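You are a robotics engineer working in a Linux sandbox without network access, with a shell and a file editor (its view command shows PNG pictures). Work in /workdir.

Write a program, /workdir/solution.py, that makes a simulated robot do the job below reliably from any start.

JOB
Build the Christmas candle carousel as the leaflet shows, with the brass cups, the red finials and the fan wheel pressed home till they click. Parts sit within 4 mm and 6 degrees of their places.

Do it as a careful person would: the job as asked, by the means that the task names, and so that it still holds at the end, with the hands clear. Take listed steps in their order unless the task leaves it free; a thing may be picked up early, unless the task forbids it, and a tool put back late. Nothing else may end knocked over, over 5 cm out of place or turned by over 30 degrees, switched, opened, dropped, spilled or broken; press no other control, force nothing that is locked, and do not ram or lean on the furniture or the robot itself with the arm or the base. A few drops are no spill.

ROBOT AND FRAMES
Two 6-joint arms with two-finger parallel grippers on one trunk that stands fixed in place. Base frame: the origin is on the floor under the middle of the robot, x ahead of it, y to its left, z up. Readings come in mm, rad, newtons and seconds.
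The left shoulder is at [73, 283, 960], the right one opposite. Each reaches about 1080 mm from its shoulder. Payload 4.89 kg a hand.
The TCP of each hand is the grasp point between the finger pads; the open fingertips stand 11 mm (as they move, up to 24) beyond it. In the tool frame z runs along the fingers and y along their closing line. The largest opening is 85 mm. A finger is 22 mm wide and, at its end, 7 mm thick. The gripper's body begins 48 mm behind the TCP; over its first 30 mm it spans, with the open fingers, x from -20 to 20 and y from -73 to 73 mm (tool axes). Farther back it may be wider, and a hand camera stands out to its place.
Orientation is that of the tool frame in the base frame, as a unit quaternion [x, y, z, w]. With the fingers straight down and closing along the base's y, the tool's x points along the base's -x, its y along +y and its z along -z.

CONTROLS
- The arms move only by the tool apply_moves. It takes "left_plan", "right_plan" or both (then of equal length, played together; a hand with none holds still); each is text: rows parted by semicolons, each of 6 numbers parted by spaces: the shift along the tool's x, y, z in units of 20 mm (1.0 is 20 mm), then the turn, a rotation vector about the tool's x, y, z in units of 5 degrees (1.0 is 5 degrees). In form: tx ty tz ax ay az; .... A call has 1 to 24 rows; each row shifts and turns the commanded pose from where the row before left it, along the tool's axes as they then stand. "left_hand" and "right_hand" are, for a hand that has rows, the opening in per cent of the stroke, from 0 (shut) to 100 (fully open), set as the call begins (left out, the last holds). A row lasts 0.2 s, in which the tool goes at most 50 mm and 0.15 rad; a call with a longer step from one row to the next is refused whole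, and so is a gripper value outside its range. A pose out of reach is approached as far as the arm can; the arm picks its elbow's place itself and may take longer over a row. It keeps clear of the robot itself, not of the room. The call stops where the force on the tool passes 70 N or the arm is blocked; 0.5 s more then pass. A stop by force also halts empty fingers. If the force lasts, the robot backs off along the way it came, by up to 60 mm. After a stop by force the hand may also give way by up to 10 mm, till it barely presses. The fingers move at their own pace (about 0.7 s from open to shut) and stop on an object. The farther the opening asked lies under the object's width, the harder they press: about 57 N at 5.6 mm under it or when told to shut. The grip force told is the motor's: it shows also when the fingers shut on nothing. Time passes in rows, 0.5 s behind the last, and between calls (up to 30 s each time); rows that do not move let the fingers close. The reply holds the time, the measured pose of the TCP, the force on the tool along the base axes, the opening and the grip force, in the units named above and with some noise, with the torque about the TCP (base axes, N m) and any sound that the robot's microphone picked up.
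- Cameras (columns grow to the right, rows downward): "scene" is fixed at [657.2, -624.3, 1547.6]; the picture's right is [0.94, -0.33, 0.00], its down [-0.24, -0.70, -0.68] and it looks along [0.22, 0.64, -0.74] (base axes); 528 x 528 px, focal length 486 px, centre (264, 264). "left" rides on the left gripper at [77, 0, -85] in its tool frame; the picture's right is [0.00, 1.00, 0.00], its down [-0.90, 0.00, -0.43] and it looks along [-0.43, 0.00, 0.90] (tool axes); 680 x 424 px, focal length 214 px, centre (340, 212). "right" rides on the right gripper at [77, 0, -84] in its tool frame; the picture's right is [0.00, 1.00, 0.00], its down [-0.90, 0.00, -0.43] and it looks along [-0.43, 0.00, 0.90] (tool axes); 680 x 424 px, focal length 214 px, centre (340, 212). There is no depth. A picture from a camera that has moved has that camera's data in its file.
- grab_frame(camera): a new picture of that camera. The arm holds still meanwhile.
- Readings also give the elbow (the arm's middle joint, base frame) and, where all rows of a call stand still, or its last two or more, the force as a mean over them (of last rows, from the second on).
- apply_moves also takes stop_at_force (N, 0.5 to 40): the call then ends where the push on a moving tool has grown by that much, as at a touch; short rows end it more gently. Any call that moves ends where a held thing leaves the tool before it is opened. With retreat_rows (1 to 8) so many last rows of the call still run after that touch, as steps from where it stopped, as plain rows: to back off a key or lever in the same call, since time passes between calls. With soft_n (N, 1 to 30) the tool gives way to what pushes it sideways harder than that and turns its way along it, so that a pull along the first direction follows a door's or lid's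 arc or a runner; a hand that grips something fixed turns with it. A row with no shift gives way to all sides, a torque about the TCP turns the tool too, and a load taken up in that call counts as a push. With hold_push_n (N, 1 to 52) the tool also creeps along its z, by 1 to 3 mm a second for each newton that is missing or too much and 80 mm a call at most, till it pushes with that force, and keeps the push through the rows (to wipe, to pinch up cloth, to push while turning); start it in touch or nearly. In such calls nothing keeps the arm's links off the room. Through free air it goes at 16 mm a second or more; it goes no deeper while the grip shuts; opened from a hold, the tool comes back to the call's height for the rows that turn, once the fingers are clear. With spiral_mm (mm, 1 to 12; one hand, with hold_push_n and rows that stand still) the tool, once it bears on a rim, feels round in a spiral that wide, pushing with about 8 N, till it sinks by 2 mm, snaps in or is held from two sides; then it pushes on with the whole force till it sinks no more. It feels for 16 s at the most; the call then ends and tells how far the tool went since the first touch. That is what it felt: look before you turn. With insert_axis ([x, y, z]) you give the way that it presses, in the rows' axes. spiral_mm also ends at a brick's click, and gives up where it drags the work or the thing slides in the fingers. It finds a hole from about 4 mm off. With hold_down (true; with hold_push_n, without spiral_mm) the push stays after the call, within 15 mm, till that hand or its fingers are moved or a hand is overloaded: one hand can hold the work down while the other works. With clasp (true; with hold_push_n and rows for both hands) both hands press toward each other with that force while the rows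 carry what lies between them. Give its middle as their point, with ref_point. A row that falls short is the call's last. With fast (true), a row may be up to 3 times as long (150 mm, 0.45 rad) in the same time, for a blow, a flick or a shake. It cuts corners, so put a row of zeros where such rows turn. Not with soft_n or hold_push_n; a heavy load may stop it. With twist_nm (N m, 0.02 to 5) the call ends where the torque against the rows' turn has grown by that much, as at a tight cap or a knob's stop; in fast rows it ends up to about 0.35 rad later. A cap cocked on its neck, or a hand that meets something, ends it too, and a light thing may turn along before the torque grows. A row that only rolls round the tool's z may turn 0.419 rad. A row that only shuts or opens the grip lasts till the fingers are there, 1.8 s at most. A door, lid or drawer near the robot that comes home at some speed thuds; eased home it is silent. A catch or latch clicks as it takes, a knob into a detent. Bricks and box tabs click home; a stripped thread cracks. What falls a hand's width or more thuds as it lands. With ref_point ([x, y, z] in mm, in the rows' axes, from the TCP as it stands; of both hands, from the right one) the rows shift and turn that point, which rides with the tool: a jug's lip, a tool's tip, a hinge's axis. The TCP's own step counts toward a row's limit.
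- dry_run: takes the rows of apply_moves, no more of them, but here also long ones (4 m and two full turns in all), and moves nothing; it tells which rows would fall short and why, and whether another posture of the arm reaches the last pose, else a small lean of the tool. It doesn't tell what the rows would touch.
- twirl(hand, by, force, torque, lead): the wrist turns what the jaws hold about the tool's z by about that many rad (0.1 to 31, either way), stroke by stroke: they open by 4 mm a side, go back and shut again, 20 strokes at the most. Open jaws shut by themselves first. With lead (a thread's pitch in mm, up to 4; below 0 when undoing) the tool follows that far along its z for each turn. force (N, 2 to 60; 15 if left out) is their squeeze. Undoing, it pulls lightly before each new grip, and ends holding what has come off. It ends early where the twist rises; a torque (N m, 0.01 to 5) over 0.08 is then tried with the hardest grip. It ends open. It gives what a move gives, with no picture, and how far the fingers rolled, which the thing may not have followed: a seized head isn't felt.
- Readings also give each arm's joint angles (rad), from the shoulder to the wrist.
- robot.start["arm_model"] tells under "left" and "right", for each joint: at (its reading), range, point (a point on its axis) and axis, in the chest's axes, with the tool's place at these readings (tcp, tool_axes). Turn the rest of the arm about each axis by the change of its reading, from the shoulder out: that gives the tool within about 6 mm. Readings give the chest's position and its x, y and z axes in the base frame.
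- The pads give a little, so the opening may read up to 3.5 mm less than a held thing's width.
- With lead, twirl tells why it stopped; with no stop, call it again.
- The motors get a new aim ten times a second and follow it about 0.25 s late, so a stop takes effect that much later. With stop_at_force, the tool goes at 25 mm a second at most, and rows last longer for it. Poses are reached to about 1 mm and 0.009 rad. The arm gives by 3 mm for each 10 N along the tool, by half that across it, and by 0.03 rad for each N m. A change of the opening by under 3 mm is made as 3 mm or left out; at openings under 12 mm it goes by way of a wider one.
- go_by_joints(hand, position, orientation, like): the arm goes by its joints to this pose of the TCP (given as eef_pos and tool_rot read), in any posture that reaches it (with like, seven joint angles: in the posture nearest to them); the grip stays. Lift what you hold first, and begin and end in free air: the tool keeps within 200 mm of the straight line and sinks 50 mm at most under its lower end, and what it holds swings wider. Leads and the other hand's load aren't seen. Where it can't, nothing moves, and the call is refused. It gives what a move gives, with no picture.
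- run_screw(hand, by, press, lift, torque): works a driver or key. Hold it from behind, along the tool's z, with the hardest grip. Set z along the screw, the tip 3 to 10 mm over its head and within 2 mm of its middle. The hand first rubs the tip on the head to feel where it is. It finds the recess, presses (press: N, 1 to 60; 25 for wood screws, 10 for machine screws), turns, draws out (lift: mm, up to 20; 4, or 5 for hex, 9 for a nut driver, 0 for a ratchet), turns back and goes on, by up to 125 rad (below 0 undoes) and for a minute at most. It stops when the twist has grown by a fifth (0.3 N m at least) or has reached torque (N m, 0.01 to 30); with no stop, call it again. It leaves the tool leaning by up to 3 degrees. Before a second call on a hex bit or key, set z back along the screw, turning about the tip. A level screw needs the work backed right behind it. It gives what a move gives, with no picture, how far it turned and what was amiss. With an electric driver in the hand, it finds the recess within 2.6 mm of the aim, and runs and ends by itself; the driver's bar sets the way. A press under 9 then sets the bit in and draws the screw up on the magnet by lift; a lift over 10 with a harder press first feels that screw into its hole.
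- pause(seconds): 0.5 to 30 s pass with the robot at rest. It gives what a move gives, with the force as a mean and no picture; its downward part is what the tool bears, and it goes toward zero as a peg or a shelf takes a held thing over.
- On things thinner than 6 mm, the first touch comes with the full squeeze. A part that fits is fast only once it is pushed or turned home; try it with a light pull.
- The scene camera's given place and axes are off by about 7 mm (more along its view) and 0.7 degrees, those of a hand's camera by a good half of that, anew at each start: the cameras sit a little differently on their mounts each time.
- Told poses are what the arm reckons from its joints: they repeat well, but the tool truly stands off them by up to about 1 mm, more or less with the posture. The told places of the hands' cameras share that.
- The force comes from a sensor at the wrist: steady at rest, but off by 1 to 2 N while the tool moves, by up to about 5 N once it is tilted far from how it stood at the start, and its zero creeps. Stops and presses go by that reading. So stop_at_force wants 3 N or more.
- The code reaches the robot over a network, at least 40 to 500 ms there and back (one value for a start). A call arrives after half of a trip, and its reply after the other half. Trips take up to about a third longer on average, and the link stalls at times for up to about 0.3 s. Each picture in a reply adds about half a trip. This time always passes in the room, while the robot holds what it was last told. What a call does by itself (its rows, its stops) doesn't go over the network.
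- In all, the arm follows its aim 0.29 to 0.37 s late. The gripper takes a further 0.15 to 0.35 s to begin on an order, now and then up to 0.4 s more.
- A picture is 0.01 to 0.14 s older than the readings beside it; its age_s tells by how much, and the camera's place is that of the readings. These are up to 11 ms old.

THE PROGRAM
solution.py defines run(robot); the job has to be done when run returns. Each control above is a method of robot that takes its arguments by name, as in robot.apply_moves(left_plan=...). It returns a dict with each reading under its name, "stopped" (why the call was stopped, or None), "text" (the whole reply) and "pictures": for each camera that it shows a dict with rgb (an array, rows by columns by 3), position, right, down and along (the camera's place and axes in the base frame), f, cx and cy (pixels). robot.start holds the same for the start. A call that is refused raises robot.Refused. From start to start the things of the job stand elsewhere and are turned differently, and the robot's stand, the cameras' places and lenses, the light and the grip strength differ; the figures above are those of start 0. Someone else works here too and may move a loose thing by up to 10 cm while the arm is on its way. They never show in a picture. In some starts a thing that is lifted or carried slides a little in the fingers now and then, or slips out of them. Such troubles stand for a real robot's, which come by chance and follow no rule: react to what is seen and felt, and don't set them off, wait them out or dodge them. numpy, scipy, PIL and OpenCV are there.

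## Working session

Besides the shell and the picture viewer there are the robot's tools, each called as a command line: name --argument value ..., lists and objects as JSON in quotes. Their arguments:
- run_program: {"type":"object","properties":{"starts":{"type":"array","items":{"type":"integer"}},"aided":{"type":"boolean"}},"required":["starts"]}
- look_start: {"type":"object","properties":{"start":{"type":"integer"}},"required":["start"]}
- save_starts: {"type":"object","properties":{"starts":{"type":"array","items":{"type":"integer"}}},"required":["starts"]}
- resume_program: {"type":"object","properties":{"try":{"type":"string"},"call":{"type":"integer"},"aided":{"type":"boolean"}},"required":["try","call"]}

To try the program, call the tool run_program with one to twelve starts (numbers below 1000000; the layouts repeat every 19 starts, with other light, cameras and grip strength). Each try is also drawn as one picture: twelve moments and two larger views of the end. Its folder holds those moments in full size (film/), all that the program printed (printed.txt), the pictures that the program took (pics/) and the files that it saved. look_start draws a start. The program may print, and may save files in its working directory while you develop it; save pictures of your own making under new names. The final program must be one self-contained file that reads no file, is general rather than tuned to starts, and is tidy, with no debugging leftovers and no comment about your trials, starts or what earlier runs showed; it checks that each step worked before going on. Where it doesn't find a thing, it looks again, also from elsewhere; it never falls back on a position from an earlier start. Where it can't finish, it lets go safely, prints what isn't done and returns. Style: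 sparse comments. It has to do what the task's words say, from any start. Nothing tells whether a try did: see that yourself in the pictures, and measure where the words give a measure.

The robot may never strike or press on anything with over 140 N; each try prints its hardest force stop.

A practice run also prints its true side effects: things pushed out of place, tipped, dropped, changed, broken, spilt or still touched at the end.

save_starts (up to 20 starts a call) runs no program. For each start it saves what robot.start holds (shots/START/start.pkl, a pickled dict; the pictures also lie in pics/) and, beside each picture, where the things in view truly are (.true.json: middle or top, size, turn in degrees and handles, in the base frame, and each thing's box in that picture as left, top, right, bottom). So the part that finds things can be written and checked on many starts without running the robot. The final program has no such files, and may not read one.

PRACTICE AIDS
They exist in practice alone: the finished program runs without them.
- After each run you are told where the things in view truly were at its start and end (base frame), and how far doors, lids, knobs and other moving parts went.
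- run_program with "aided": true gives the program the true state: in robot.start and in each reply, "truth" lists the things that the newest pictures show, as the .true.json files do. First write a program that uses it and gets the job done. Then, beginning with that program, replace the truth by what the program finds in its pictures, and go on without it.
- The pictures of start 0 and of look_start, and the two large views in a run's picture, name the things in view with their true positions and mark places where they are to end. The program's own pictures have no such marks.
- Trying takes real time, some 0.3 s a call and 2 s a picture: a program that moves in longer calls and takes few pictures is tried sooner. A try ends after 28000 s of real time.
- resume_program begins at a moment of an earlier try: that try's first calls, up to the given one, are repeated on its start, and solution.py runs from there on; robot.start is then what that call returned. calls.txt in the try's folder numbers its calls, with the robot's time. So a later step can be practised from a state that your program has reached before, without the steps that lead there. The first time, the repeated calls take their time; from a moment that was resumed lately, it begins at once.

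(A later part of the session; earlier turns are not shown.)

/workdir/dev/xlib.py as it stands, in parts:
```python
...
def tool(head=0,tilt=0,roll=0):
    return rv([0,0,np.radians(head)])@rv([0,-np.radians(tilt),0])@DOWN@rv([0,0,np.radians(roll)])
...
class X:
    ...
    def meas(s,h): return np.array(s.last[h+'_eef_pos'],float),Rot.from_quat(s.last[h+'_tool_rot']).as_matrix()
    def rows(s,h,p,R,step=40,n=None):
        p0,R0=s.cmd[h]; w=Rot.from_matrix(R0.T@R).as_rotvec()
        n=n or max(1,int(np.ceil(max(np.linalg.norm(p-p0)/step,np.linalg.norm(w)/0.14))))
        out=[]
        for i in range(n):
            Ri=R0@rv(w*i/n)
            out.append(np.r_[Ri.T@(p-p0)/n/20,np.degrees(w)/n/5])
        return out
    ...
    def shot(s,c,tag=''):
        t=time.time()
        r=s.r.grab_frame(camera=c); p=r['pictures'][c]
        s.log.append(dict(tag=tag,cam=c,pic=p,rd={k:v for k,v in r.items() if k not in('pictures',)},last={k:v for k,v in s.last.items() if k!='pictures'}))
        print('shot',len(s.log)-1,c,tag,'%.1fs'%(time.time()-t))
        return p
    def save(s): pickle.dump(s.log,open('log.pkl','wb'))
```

View /workdir/pics/a.png

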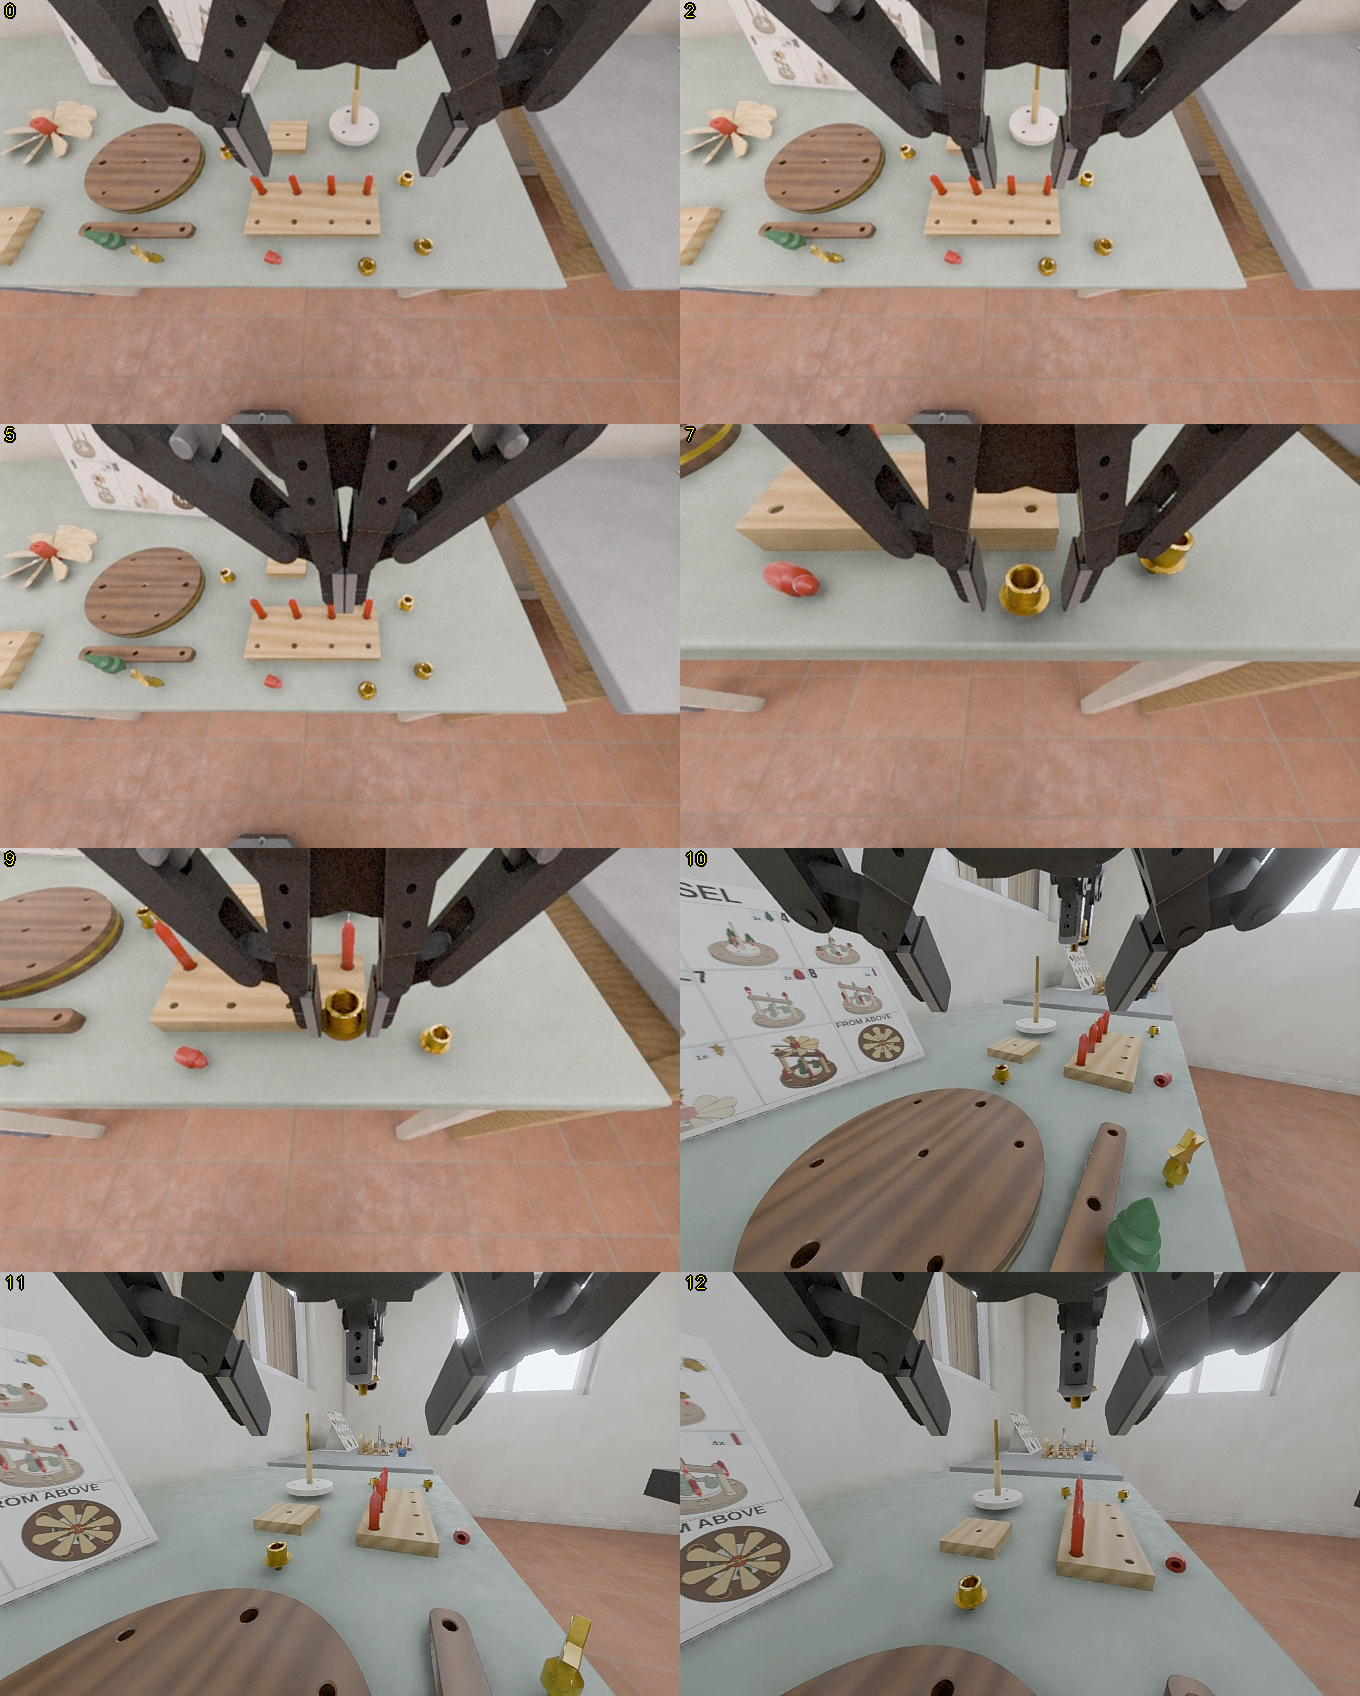

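```bash
cd /workdir; cat > dev/e3.py <<'E'
def both(x,tl,tr):
    n=0
    for h,(p,R) in (('left',tl),('right',tr)): n=max(n,len(x.rows(h,np.array(p,float),R)))
    a={}
    for h,(p,R) in (('left',tl),('right',tr)):
        a[h+'_plan']='; '.join(' '.join('%.5f'%v for v in r) for r in x.rows(h,np.array(p,float),R,n=n))
    x.last=x.r.apply_moves(**a)
    for h,(p,R) in (('left',tl),('right',tr)):
        m=x.meas(h); e=np.linalg.norm(m[0]-p)
        x.cmd[h]=(np.array(p,float),R) if e<3 else m
        if e>3: print('short',h,p,e,x.last['stopped'])
def run(robot):
    x=X(robot)
    views=[((650,430,1000),(0,5,0)),((650,200,1000),(-10,5,0)),((840,200,1000),(-10,12,0)),((850,450,1000),(0,12,0)),
           ((760,380,980),(-20,10,-55)),((780,230,980),(-20,0,55)),((700,260,980),(-25,35,0)),((780,300,990),(-60,25,0)),((780,260,980),(-10,-15,0))]
    for k,(p,(hd,ti,ro)) in enumerate(views):
        both(x,(p,tool(hd,ti,ro)),((p[0],-p[1]+30,p[2]),tool(-hd,ti,-ro)))
        x.shot('left','v%d'%k); x.shot('right','v%d'%k)
    both(x,((500,450,1050),tool()),((500,-450,1050),tool()))
    x.shot('scene')
    x.save()
E
cat dev/xlib.py dev/e3.py > solution.py
```

```text
(no output)
```

run_program --starts '[19,20,21,22,23,24,25,26,27,28]' --aided true

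```text
start 19: the program ran to its end; ended at 34 s after 29 calls; force stops 0; side effects: none; picture: runs/004_start19/film.png
truly, at the start (base frame, mm): carousel base middle [953.0, 55.0, 750.0], turned -92.0 degrees; turntable middle [988.0, -273.0, 831.0], turned 143.0 degrees; fir tree middle [780.0, 523.0, 772.0], turned -134.0 degrees; fir tree middle [891.0, 177.0, 751.0], turned -114.0 degrees; fir tree middle [828.0, 483.0, 772.0], turned 91.0 degrees; pillar middle [860.0, 381.0, 821.0], turned -97.0 degrees; pillar middle [853.0, 322.0, 821.0], turned -97.0 degrees; cross bar middle [796.0, 95.0, 747.0], turned -84.0 degrees; candle middle [859.0, -107.0, 778.0], turned -90.0 degrees; candle middle [859.0, -169.0, 778.0], turned -90.0 degrees; candle middle [859.0, -231.0, 778.0], turned -90.0 degrees; candle middle [859.0, -293.0, 778.0], turned -90.0 degrees; star middle [727.0, 422.0, 770.0], turned -84.0 degrees; finial middle [724.0, 201.0, 750.0], turned -47.0 degrees; finial middle [738.0, -192.0, 750.0], turned 38.0 degrees; candle cup middle [736.0, -76.0, 754.0], turned -135.0 degrees
truly, at the end (base frame, mm): carousel base middle [953.0, 55.0, 750.0], turned -92.0 degrees; turntable middle [988.0, -273.0, 831.0], turned 143.0 degrees; fir tree middle [780.0, 523.0, 772.0], turned -134.0 degrees; fir tree middle [891.0, 177.0, 751.0], turned -114.0 degrees; fir tree middle [828.0, 483.0, 772.0], turned 91.0 degrees; pillar middle [860.0, 381.0, 821.0], turned -97.0 degrees; pillar middle [853.0, 322.0, 821.0], turned -97.0 degrees; cross bar middle [796.0, 95.0, 747.0], turned -84.0 degrees; candle middle [859.0, -107.0, 778.0], turned -90.0 degrees; candle middle [859.0, -169.0, 778.0], turned -90.0 degrees; candle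 middle [859.0, -231.0, 778.0], turned -90.0 degrees; candle middle [859.0, -293.0, 778.0], turned -90.0 degrees; star middle [727.0, 422.0, 770.0], turned -84.0 degrees; finial middle [724.0, 201.0, 750.0], turned -47.0 degrees; finial middle [738.0, -192.0, 750.0], turned 38.0 degrees; candle cup middle [736.0, -76.0, 754.0], turned -135.0 degrees
shot 0 left v0 0.8s
shot 1 right v0 0.6s
shot 2 left v1 0.7s
shot 3 right v1 0.6s
shot 4 left v2 0.6s
shot 5 right v2 0.7s
shot 6 left v3 0.8s
shot 7 right v3 0.7s
shot 8 left v4 0.7s
shot 9 right v4 0.7s
shot 10 left v5 1.0s
shot 11 right v5 0.7s
shot 12 left v6 1.0s
shot 13 right v6 1.1s
shot 14 left v7 0.9s
shot 15 right v7 0.8s
shot 16 left v8 0.8s
shot 17 right v8 0.8s
shot 18 scene  0.8s

start 20: the program ran to its end; ended at 26 s after 29 calls; force stops 0; side effects: none; picture: runs/004_start20/film.png
truly, at the start (base frame, mm): carousel base middle [894.0, 60.0, 750.0], turned -95.0 degrees; turntable middle [941.0, -384.0, 831.0], turned 114.0 degrees; fir tree middle [700.0, 428.0, 772.0], turned -110.0 degrees; fir tree middle [694.0, 215.0, 772.0], turned 78.0 degrees; fir tree middle [672.0, 151.0, 772.0], turned -173.0 degrees; pillar middle [800.0, 352.0, 821.0], turned -90.0 degrees; pillar middle [800.0, 292.0, 821.0], turned -90.0 degrees; cross bar middle [736.0, 58.0, 747.0], turned 89.0 degrees; candle middle [815.0, -160.0, 778.0], turned -91.0 degrees; candle middle [814.0, -222.0, 778.0], turned -91.0 degrees; candle middle [813.0, -284.0, 778.0], turned -91.0 degrees; candle middle [812.0, -346.0, 778.0], turned -91.0 degrees; star middle [682.0, 78.0, 770.0], turned 147.0 degrees; finial middle [848.0, 492.0, 750.0], turned 71.0 degrees; finial middle [778.0, -96.0, 750.0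], turned -35.0 degrees; candle cup middle [677.0, -334.0, 754.0], turned 130.0 degrees
truly, at the end (base frame, mm): carousel base middle [894.0, 60.0, 750.0], turned -95.0 degrees; turntable middle [941.0, -384.0, 831.0], turned 114.0 degrees; fir tree middle [700.0, 428.0, 772.0], turned -110.0 degrees; fir tree middle [694.0, 215.0, 772.0], turned 78.0 degrees; fir tree middle [672.0, 151.0, 772.0], turned -173.0 degrees; pillar middle [800.0, 352.0, 821.0], turned -90.0 degrees; pillar middle [800.0, 292.0, 821.0], turned -90.0 degrees; cross bar middle [736.0, 58.0, 747.0], turned 89.0 degrees; candle middle [815.0, -160.0, 778.0], turned -91.0 degrees; candle middle [814.0, -222.0, 778.0], turned -91.0 degrees; candle middle [813.0, -284.0, 778.0], turned -91.0 degrees; candle middle [812.0, -346.0, 778.0], turned -91.0 degrees; star middle [682.0, 78.0, 770.0], turned 147.0 degrees; finial middle [848.0, 492.0, 750.0], turned 71.0 degrees; finial middle [778.0, -96.0, 750.0], turned -35.0 degrees; candle cup middle [677.0, -334.0, 754.0], turned 130.0 degrees
shot 0 left v0 0.7s
shot 1 right v0 0.7s
shot 2 left v1 0.5s
shot 3 right v1 0.4s
shot 4 left v2 0.6s
shot 5 right v2 0.4s
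shot 6 left v3 0.5s
shot 7 right v3 0.4s
shot 8 left v4 0.5s
shot 9 right v4 0.5s
shot 10 left v5 0.6s
shot 11 right v5 0.5s
shot 12 left v6 0.6s
shot 13 right v6 0.8s
shot 14 left v7 0.7s
shot 15 right v7 0.5s
shot 16 left v8 0.6s
shot 17 right v8 0.5s
shot 18 scene  0.7s

start 21: the program ran to its end; ended at 31 s after 29 calls; force stops 0; side effects: none; picture: runs/004_start21/film.png
truly, at the start (base frame, mm): carousel base middle [854.0, 15.0, 750.0], turned -104.0 degrees; turntable middle [961.0, -209.0, 837.0], turned -106.0 degrees; fir tree middle [699.0, 435.0, 772.0], turned -175.0 degrees; fir tree middle [615.0, 165.0, 772.0], turned -92.0 degrees; fir tree middle [614.0, 405.0, 772.0], turned -154.0 degrees; pillar middle [743.0, 375.0, 821.0], turned -90.0 degrees; pillar middle [743.0, 315.0, 821.0], turned -90.0 degrees; cross bar middle [692.0, 48.0, 747.0], turned -94.0 degrees; candle middle [759.0, -157.0, 778.0], turned -90.0 degrees; candle middle [759.0, -219.0, 778.0], turned -90.0 degrees; candle middle [759.0, -281.0, 778.0], turned -90.0 degrees; candle middle [759.0, -343.0, 778.0], turned -90.0 degrees; star middle [622.0, 338.0, 770.0], turned -162.0 degrees; finial middle [639.0, -49.0, 750.0], turned 172.0 degrees; finial middle [690.0, 189.0, 750.0], turned -44.0 degrees; candle cup middle [640.0, -202.0, 754.0], turned 45.0 degrees
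truly, at the end (base frame, mm): carousel base middle [854.0, 15.0, 750.0], turned -104.0 degrees; turntable middle [961.0, -209.0, 837.0], turned -106.0 degrees; fir tree middle [699.0, 435.0, 772.0], turned -175.0 degrees; fir tree middle [615.0, 165.0, 772.0], turned -92.0 degrees; fir tree middle [614.0, 405.0, 772.0], turned -154.0 degrees; pillar middle [743.0, 375.0, 821.0], turned -90.0 degrees; pillar middle [743.0, 315.0, 821.0], turned -90.0 degrees; cross bar middle [692.0, 48.0, 747.0], turned -94.0 degrees; candle middle [759.0, -157.0, 778.0], turned -90.0 degrees; candle middle [759.0, -219.0, 778.0], turned -90.0 degrees; candle middle [759.0, -281.0, 778.0], turned -90.0 degrees; candle middle [759.0, -343.0, 778.0], turned -90.0 degrees; star middle [622.0, 338.0, 770.0], turned -162.0 degrees; finial middle [639.0, -49.0, 750.0], turned 172.0 degrees; finial middle [690.0, 189.0, 750.0], turned -44.0 degrees; candle cup middle [640.0, -202.0, 754.0], turned 45.0 degrees
shot 0 left v0 0.7s
shot 1 right v0 0.5s
shot 2 left v1 0.6s
shot 3 right v1 0.6s
shot 4 left v2 0.6s
shot 5 right v2 0.5s
shot 6 left v3 0.8s
shot 7 right v3 0.6s
shot 8 left v4 0.5s
shot 9 right v4 0.8s
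shot 10 left v5 0.7s
shot 11 right v5 0.6s
shot 12 left v6 0.7s
shot 13 right v6 0.7s
shot 14 left v7 0.6s
shot 15 right v7 0.6s
shot 16 left v8 0.6s
shot 17 right v8 0.5s
shot 18 scene  0.6s

start 22: the program ran to its end; ended at 27 s after 29 calls; force stops 0; side effects: none; picture: runs/004_start22/film.png
truly, at the start (base frame, mm): carousel base middle [892.0, 62.0, 750.0], turned -80.0 degrees; turntable middle [984.0, -200.0, 837.0], turned -66.0 degrees; fir tree middle [693.0, 21.0, 772.0], turned -49.0 degrees; fir tree middle [728.0, 438.0, 772.0], turned 10.0 degrees; fir tree middle [685.0, 434.0, 772.0], turned 5.0 degrees; pillar middle [798.0, 364.0, 821.0], turned -88.0 degrees; pillar middle [800.0, 304.0, 821.0], turned -88.0 degrees; cross bar middle [719.0, 10.0, 747.0], turned -86.0 degrees; candle middle [808.0, -182.0, 778.0], turned -87.0 degrees; candle middle [811.0, -244.0, 778.0], turned -87.0 degrees; candle middle [814.0, -306.0, 778.0], turned -87.0 degrees; candle middle [818.0, -368.0, 778.0], turned -87.0 degrees; star middle [803.0, 451.0, 770.0], turned 117.0 degrees; finial middle [978.0, 215.0, 750.0], turned -48.0 degrees; finial middle [678.0, 193.0, 750.0], turned 153.0 degrees; candle cup middle [736.0, -460.0, 754.0], turned 140.0 degrees
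truly, at the end (base frame, mm): carousel base middle [892.0, 62.0, 750.0], turned -80.0 degrees; turntable middle [984.0, -200.0, 837.0], turned -66.0 degrees; fir tree middle [693.0, 21.0, 772.0], turned -49.0 degrees; fir tree middle [728.0, 438.0, 772.0], turned 10.0 degrees; fir tree middle [685.0, 434.0, 772.0], turned 5.0 degrees; pillar middle [798.0, 364.0, 821.0], turned -88.0 degrees; pillar middle [800.0, 304.0, 821.0], turned -88.0 degrees; cross bar middle [719.0, 10.0, 747.0], turned -86.0 degrees; candle middle [808.0, -182.0, 778.0], turned -87.0 degrees; candle middle [811.0, -244.0, 778.0], turned -87.0 degrees; candle middle [814.0, -306.0, 778.0], turned -87.0 degrees; candle middle [818.0, -368.0, 778.0], turned -87.0 degrees; star middle [803.0, 451.0, 770.0], turned 117.0 degrees; finial middle [978.0, 215.0, 750.0], turned -48.0 degrees; finial middle [678.0, 193.0, 750.0], turned 153.0 degrees; candle cup middle [736.0, -460.0, 754.0], turned 140.0 degrees
shot 0 left v0 0.7s
shot 1 right v0 0.6s
shot 2 left v1 0.5s
shot 3 right v1 0.5s
shot 4 left v2 0.6s
shot 5 right v2 0.4s
shot 6 left v3 0.4s
shot 7 right v3 0.5s
shot 8 left v4 0.7s
shot 9 right v4 0.6s
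shot 10 left v5 0.5s
shot 11 right v5 0.4s
shot 12 left v6 0.7s
shot 13 right v6 0.6s
shot 14 left v7 0.5s
shot 15 right v7 0.5s
shot 16 left v8 0.5s
shot 17 right v8 0.5s
shot 18 scene  0.4s

start 23: the program ran to its end; ended at 31 s after 29 calls; force stops 0; side effects: none; picture: runs/004_start23/film.png
truly, at the start (base frame, mm): carousel base middle [828.0, 85.0, 750.0], turned -88.0 degrees; turntable middle [923.0, -324.0, 831.0], turned 111.0 degrees; fir tree middle [601.0, 367.0, 772.0], turned 67.0 degrees; fir tree middle [770.0, 464.0, 772.0], turned 129.0 degrees; fir tree middle [666.0, 70.0, 772.0], turned -63.0 degrees; pillar middle [699.0, 388.0, 821.0], turned -86.0 degrees; pillar middle [703.0, 328.0, 821.0], turned -86.0 degrees; cross bar middle [690.0, 50.0, 747.0], turned -90.0 degrees; candle middle [759.0, -157.0, 778.0], turned -90.0 degrees; candle middle [759.0, -219.0, 778.0], turned -90.0 degrees; candle middle [759.0, -281.0, 778.0], turned -90.0 degrees; candle middle [759.0, -343.0, 778.0], turned -90.0 degrees; star middle [640.0, -5.0, 770.0], turned 54.0 degrees; finial middle [688.0, 505.0, 750.0], turned 105.0 degrees; finial middle [641.0, -192.0, 750.0], turned -112.0 degrees; candle cup middle [629.0, -338.0, 754.0], turned 12.0 degrees
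truly, at the end (base frame, mm): carousel base middle [828.0, 85.0, 750.0], turned -88.0 degrees; turntable middle [923.0, -324.0, 831.0], turned 111.0 degrees; fir tree middle [601.0, 367.0, 772.0], turned 67.0 degrees; fir tree middle [770.0, 464.0, 772.0], turned 129.0 degrees; fir tree middle [666.0, 70.0, 772.0], turned -63.0 degrees; pillar middle [699.0, 388.0, 821.0], turned -86.0 degrees; pillar middle [703.0, 328.0, 821.0], turned -86.0 degrees; cross bar middle [690.0, 50.0, 747.0], turned -90.0 degrees; candle middle [759.0, -157.0, 778.0], turned -90.0 degrees; candle middle [759.0, -219.0, 778.0], turned -90.0 degrees; candle middle [759.0, -281.0, 778.0], turned -90.0 degrees; candle middle [759.0, -343.0, 778.0], turned -90.0 degrees; star middle [640.0, -5.0, 770.0], turned 54.0 degrees; finial middle [688.0, 505.0, 750.0], turned 105.0 degrees; finial middle [641.0, -192.0, 750.0], turned -112.0 degrees; candle cup middle [629.0, -338.0, 754.0], turned 12.0 degrees
shot 0 left v0 0.8s
shot 1 right v0 0.6s
shot 2 left v1 0.6s
shot 3 right v1 0.5s
shot 4 left v2 0.5s
shot 5 right v2 0.7s
shot 6 left v3 0.8s
shot 7 right v3 0.5s
shot 8 left v4 0.5s
shot 9 right v4 0.6s
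shot 10 left v5 0.7s
shot 11 right v5 0.5s
shot 12 left v6 0.7s
shot 13 right v6 0.7s
shot 14 left v7 0.6s
shot 15 right v7 0.5s
shot 16 left v8 0.5s
shot 17 right v8 0.5s
shot 18 scene  0.6s

start 24: the program ran to its end; ended at 28 s after 29 calls; force stops 0; side effects: none; picture: runs/004_start24/film.png
truly, at the start (base frame, mm): carousel base middle [926.0, 159.0, 750.0], turned 99.0 degrees; turntable middle [1090.0, -139.0, 827.0], turned -124.0 degrees; fir tree middle [685.0, 558.0, 772.0], turned 154.0 degrees; fir tree middle [726.0, 186.0, 772.0], turned 27.0 degrees; fir tree middle [695.0, 99.0, 772.0], turned 102.0 degrees; pillar middle [768.0, 519.0, 821.0], turned -89.0 degrees; pillar middle [769.0, 459.0, 821.0], turned -89.0 degrees; cross bar middle [755.0, 146.0, 747.0], turned -89.0 degrees; candle middle [785.0, -62.0, 778.0], turned -86.0 degrees; candle middle [789.0, -123.0, 778.0], turned -86.0 degrees; candle middle [794.0, -185.0, 778.0], turned -86.0 degrees; candle middle [799.0, -247.0, 778.0], turned -86.0 degrees; star middle [921.0, 557.0, 770.0], turned 50.0 degrees; finial middle [701.0, 321.0, 750.0], turned -15.0 degrees; finial middle [912.0, -15.0, 750.0], turned -178.0 degrees; candle cup middle [804.0, -325.0, 754.0], turned 80.0 degrees
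truly, at the end (base frame, mm): carousel base middle [926.0, 159.0, 750.0], turned 99.0 degrees; turntable middle [1090.0, -139.0, 827.0], turned -124.0 degrees; fir tree middle [685.0, 558.0, 772.0], turned 154.0 degrees; fir tree middle [726.0, 186.0, 772.0], turned 27.0 degrees; fir tree middle [695.0, 99.0, 772.0], turned 102.0 degrees; pillar middle [768.0, 519.0, 821.0], turned -89.0 degrees; pillar middle [769.0, 459.0, 821.0], turned -89.0 degrees; cross bar middle [755.0, 146.0, 747.0], turned -89.0 degrees; candle middle [785.0, -62.0, 778.0], turned -86.0 degrees; candle middle [789.0, -123.0, 778.0], turned -86.0 degrees; candle middle [794.0, -185.0, 778.0], turned -86.0 degrees; candle middle [799.0, -247.0, 778.0], turned -86.0 degrees; star middle [921.0, 557.0, 770.0], turned 50.0 degrees; finial middle [701.0, 321.0, 750.0], turned -15.0 degrees; finial middle [912.0, -15.0, 750.0], turned -178.0 degrees; candle cup middle [804.0, -325.0, 754.0], turned 80.0 degrees
shot 0 left v0 0.8s
shot 1 right v0 0.7s
shot 2 left v1 0.7s
shot 3 right v1 0.4s
shot 4 left v2 0.5s
shot 5 right v2 0.4s
shot 6 left v3 0.5s
shot 7 right v3 0.5s
shot 8 left v4 0.5s
shot 9 right v4 0.6s
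shot 10 left v5 0.7s
shot 11 right v5 0.5s
shot 12 left v6 0.7s
shot 13 right v6 0.5s
shot 14 left v7 0.5s
shot 15 right v7 0.5s
shot 16 left v8 0.6s
shot 17 right v8 0.6s
shot 18 scene  0.8s

start 25: the program ran to its end; ended at 28 s after 29 calls; force stops 0; side effects: none; picture: runs/004_start25/film.png
truly, at the start (base frame, mm): carousel base middle [930.0, -31.0, 750.0], turned -92.0 degrees; turntable middle [934.0, -327.0, 827.0], turned 87.0 degrees; fir tree middle [678.0, 367.0, 772.0], turned 155.0 degrees; fir tree middle [752.0, 51.0, 772.0], turned 58.0 degrees; fir tree middle [821.0, 415.0, 772.0], turned 135.0 degrees; pillar middle [792.0, 302.0, 821.0], turned -88.0 degrees; pillar middle [794.0, 242.0, 821.0], turned -88.0 degrees; cross bar middle [770.0, 4.0, 747.0], turned -99.0 degrees; candle middle [787.0, -196.0, 778.0], turned -93.0 degrees; candle middle [784.0, -258.0, 778.0], turned -93.0 degrees; candle middle [780.0, -319.0, 778.0], turned -93.0 degrees; candle middle [776.0, -381.0, 778.0], turned -93.0 degrees; star middle [669.0, 167.0, 770.0], turned -63.0 degrees; finial middle [840.0, 484.0, 750.0], turned 30.0 degrees; finial middle [687.0, 94.0, 750.0], turned 133.0 degrees; candle cup middle [875.0, -181.0, 754.0], turned 51.0 degrees
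truly, at the end (base frame, mm): carousel base middle [930.0, -31.0, 750.0], turned -92.0 degrees; turntable middle [934.0, -327.0, 827.0], turned 87.0 degrees; fir tree middle [678.0, 367.0, 772.0], turned 155.0 degrees; fir tree middle [752.0, 51.0, 772.0], turned 58.0 degrees; fir tree middle [821.0, 415.0, 772.0], turned 135.0 degrees; pillar middle [792.0, 302.0, 821.0], turned -88.0 degrees; pillar middle [794.0, 242.0, 821.0], turned -88.0 degrees; cross bar middle [770.0, 4.0, 747.0], turned -99.0 degrees; candle middle [787.0, -196.0, 778.0], turned -93.0 degrees; candle middle [784.0, -258.0, 778.0], turned -93.0 degrees; candle middle [780.0, -319.0, 778.0], turned -93.0 degrees; candle middle [776.0, -381.0, 778.0], turned -93.0 degrees; star middle [669.0, 167.0, 770.0], turned -63.0 degrees; finial middle [840.0, 484.0, 750.0], turned 30.0 degrees; finial middle [687.0, 94.0, 750.0], turned 133.0 degrees; candle cup middle [875.0, -181.0, 754.0], turned 51.0 degrees
shot 0 left v0 0.8s
shot 1 right v0 0.5s
shot 2 left v1 0.5s
shot 3 right v1 0.4s
shot 4 left v2 0.6s
shot 5 right v2 0.4s
shot 6 left v3 0.5s
shot 7 right v3 0.5s
shot 8 left v4 0.4s
shot 9 right v4 0.6s
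shot 10 left v5 0.5s
shot 11 right v5 0.4s
shot 12 left v6 0.8s
shot 13 right v6 0.5s
shot 14 left v7 0.5s
shot 15 right v7 0.5s
shot 16 left v8 0.7s
shot 17 right v8 0.4s
shot 18 scene  0.5s

start 26: the program ran to its end; ended at 25 s after 29 calls; force stops 0; side effects: none; picture: runs/004_start26/film.png
truly, at the start (base frame, mm): carousel base middle [892.0, 168.0, 750.0], turned -88.0 degrees; turntable middle [1052.0, -134.0, 831.0], turned -11.0 degrees; fir tree middle [697.0, 571.0, 772.0], turned 135.0 degrees; fir tree middle [790.0, 527.0, 772.0], turned -102.0 degrees; fir tree middle [622.0, 36.0, 772.0], turned 28.0 degrees; pillar middle [750.0, 448.0, 821.0], turned -96.0 degrees; pillar middle [743.0, 388.0, 821.0], turned -96.0 degrees; cross bar middle [721.0, 148.0, 747.0], turned -90.0 degrees; candle middle [759.0, -57.0, 778.0], turned -90.0 degrees; candle middle [759.0, -119.0, 778.0], turned -90.0 degrees; candle middle [759.0, -181.0, 778.0], turned -90.0 degrees; candle middle [759.0, -243.0, 778.0], turned -90.0 degrees; star middle [623.0, 455.0, 770.0], turned 121.0 degrees; finial middle [621.0, 385.0, 750.0], turned 18.0 degrees; finial middle [749.0, 4.0, 750.0], turned -108.0 degrees; candle cup middle [861.0, -235.0, 754.0], turned 155.0 degrees
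truly, at the end (base frame, mm): carousel base middle [892.0, 168.0, 750.0], turned -88.0 degrees; turntable middle [1052.0, -134.0, 831.0], turned -11.0 degrees; fir tree middle [697.0, 571.0, 772.0], turned 135.0 degrees; fir tree middle [790.0, 527.0, 772.0], turned -102.0 degrees; fir tree middle [622.0, 36.0, 772.0], turned 28.0 degrees; pillar middle [750.0, 448.0, 821.0], turned -96.0 degrees; pillar middle [743.0, 388.0, 821.0], turned -96.0 degrees; cross bar middle [721.0, 148.0, 747.0], turned -90.0 degrees; candle middle [759.0, -57.0, 778.0], turned -90.0 degrees; candle middle [759.0, -119.0, 778.0], turned -90.0 degrees; candle middle [759.0, -181.0, 778.0], turned -90.0 degrees; candle middle [759.0, -243.0, 778.0], turned -90.0 degrees; star middle [623.0, 455.0, 770.0], turned 121.0 degrees; finial middle [621.0, 385.0, 750.0], turned 18.0 degrees; finial middle [749.0, 4.0, 750.0], turned -108.0 degrees; candle cup middle [861.0, -235.0, 754.0], turned 155.0 degrees
shot 0 left v0 0.7s
shot 1 right v0 0.5s
shot 2 left v1 0.6s
shot 3 right v1 0.4s
shot 4 left v2 0.6s
shot 5 right v2 0.5s
shot 6 left v3 0.5s
shot 7 right v3 0.4s
shot 8 left v4 0.6s
shot 9 right v4 0.5s
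shot 10 left v5 0.9s
shot 11 right v5 0.5s
shot 12 left v6 0.5s
shot 13 right v6 0.6s
shot 14 left v7 0.5s
shot 15 right v7 0.4s
shot 16 left v8 0.5s
shot 17 right v8 0.4s
shot 18 scene  0.5s

start 27: the program ran to its end; ended at 31 s after 29 calls; force stops 0; side effects: none; picture: runs/004_start27/film.png
truly, at the start (base frame, mm): carousel base middle [889.0, 18.0, 750.0], turned -91.0 degrees; turntable middle [886.0, -416.0, 831.0], turned 173.0 degrees; fir tree middle [613.0, 368.0, 772.0], turned -137.0 degrees; fir tree middle [671.0, 372.0, 772.0], turned 82.0 degrees; fir tree middle [797.0, 407.0, 772.0], turned -64.0 degrees; pillar middle [743.0, 325.0, 821.0], turned -90.0 degrees; pillar middle [743.0, 265.0, 821.0], turned -90.0 degrees; cross bar middle [709.0, 18.0, 747.0], turned -82.0 degrees; candle middle [759.0, -207.0, 778.0], turned -90.0 degrees; candle middle [759.0, -269.0, 778.0], turned -90.0 degrees; candle middle [759.0, -331.0, 778.0], turned -90.0 degrees; candle middle [759.0, -393.0, 778.0], turned -90.0 degrees; star middle [828.0, 179.0, 770.0], turned 67.0 degrees; finial middle [633.0, 284.0, 750.0], turned 118.0 degrees; finial middle [644.0, -187.0, 750.0], turned 10.0 degrees; candle cup middle [751.0, -134.0, 754.0], turned -114.0 degrees
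truly, at the end (base frame, mm): carousel base middle [889.0, 18.0, 750.0], turned -91.0 degrees; turntable middle [886.0, -416.0, 831.0], turned 173.0 degrees; fir tree middle [613.0, 368.0, 772.0], turned -137.0 degrees; fir tree middle [671.0, 372.0, 772.0], turned 82.0 degrees; fir tree middle [797.0, 407.0, 772.0], turned -64.0 degrees; pillar middle [743.0, 325.0, 821.0], turned -90.0 degrees; pillar middle [743.0, 265.0, 821.0], turned -90.0 degrees; cross bar middle [709.0, 18.0, 747.0], turned -82.0 degrees; candle middle [759.0, -207.0, 778.0], turned -90.0 degrees; candle middle [759.0, -269.0, 778.0], turned -90.0 degrees; candle middle [759.0, -331.0, 778.0], turned -90.0 degrees; candle middle [759.0, -393.0, 778.0], turned -90.0 degrees; star middle [828.0, 179.0, 770.0], turned 67.0 degrees; finial middle [633.0, 284.0, 750.0], turned 118.0 degrees; finial middle [644.0, -187.0, 750.0], turned 10.0 degrees; candle cup middle [751.0, -134.0, 754.0], turned -114.0 degrees
shot 0 left v0 0.8s
shot 1 right v0 0.6s
shot 2 left v1 0.5s
shot 3 right v1 0.7s
shot 4 left v2 0.5s
shot 5 right v2 0.6s
shot 6 left v3 0.7s
shot 7 right v3 0.6s
shot 8 left v4 0.7s
shot 9 right v4 0.9s
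shot 10 left v5 0.8s
shot 11 right v5 0.6s
shot 12 left v6 0.7s
shot 13 right v6 0.7s
shot 14 left v7 0.7s
shot 15 right v7 0.5s
shot 16 left v8 0.5s
shot 17 right v8 0.6s
shot 18 scene  0.6s

start 28: the program ran to its end; ended at 34 s after 29 calls; force stops 0; side effects: none; picture: runs/004_start28/film.png
truly, at the start (base frame, mm): carousel base middle [877.0, 61.0, 750.0], turned -112.0 degrees; turntable middle [881.0, -291.0, 831.0], turned 161.0 degrees; fir tree middle [790.0, 443.0, 772.0], turned 112.0 degrees; fir tree middle [643.0, 364.0, 772.0], turned 64.0 degrees; fir tree middle [619.0, 200.0, 772.0], turned -123.0 degrees; pillar middle [743.0, 375.0, 821.0], turned -90.0 degrees; pillar middle [743.0, 315.0, 821.0], turned -90.0 degrees; cross bar middle [693.0, 53.0, 747.0], turned -84.0 degrees; candle middle [759.0, -157.0, 778.0], turned -90.0 degrees; candle middle [759.0, -219.0, 778.0], turned -90.0 degrees; candle middle [759.0, -281.0, 778.0], turned -90.0 degrees; candle middle [759.0, -343.0, 778.0], turned -90.0 degrees; star middle [859.0, 489.0, 770.0], turned 149.0 degrees; finial middle [635.0, -40.0, 750.0], turned -136.0 degrees; finial middle [874.0, -396.0, 750.0], turned -161.0 degrees; candle cup middle [819.0, -166.0, 754.0], turned 90.0 degrees
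truly, at the end (base frame, mm): carousel base middle [877.0, 61.0, 750.0], turned -112.0 degrees; turntable middle [881.0, -291.0, 831.0], turned 161.0 degrees; fir tree middle [790.0, 443.0, 772.0], turned 112.0 degrees; fir tree middle [643.0, 364.0, 772.0], turned 64.0 degrees; fir tree middle [619.0, 200.0, 772.0], turned -123.0 degrees; pillar middle [743.0, 375.0, 821.0], turned -90.0 degrees; pillar middle [743.0, 315.0, 821.0], turned -90.0 degrees; cross bar middle [693.0, 53.0, 747.0], turned -84.0 degrees; candle middle [759.0, -157.0, 778.0], turned -90.0 degrees; candle middle [759.0, -219.0, 778.0], turned -90.0 degrees; candle middle [759.0, -343.0, 778.0], turned -90.0 degrees; star middle [859.0, 489.0, 770.0], turned 149.0 degrees; finial middle [635.0, -40.0, 750.0], turned -136.0 degrees; finial middle [874.0, -396.0, 750.0], turned -161.0 degrees; candle cup middle [819.0, -166.0, 754.0], turned 90.0 degrees; candle cup middle [666.0, -96.0, 754.0], turned -80.0 degrees
shot 0 left v0 0.8s
shot 1 right v0 0.6s
shot 2 left v1 0.9s
shot 3 right v1 0.6s
shot 4 left v2 0.7s
shot 5 right v2 0.7s
shot 6 left v3 0.9s
shot 7 right v3 0.7s
shot 8 left v4 0.6s
shot 9 right v4 0.8s
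shot 10 left v5 0.8s
shot 11 right v5 0.6s
shot 12 left v6 0.7s
shot 13 right v6 0.7s
shot 14 left v7 0.7s
shot 15 right v7 0.6s
shot 16 left v8 0.5s
shot 17 right v8 0.6s
shot 18 scene  0.6s
```

```bash
cd /workdir; ls runs; grep -h short runs/*/printed.txt | sort | uniq -c
```

```text
002_start4
003_start4
004_start19
004_start20
004_start21
004_start22
004_start23
004_start24
004_start25
004_start26
004_start27
004_start28
```

```bash
cd /workdir; sed -i "s/^        print('shot'.*$/        pass/" dev/xlib.py; cat dev/xlib.py dev/e3.py > solution.py
```

```text
(no output)
```

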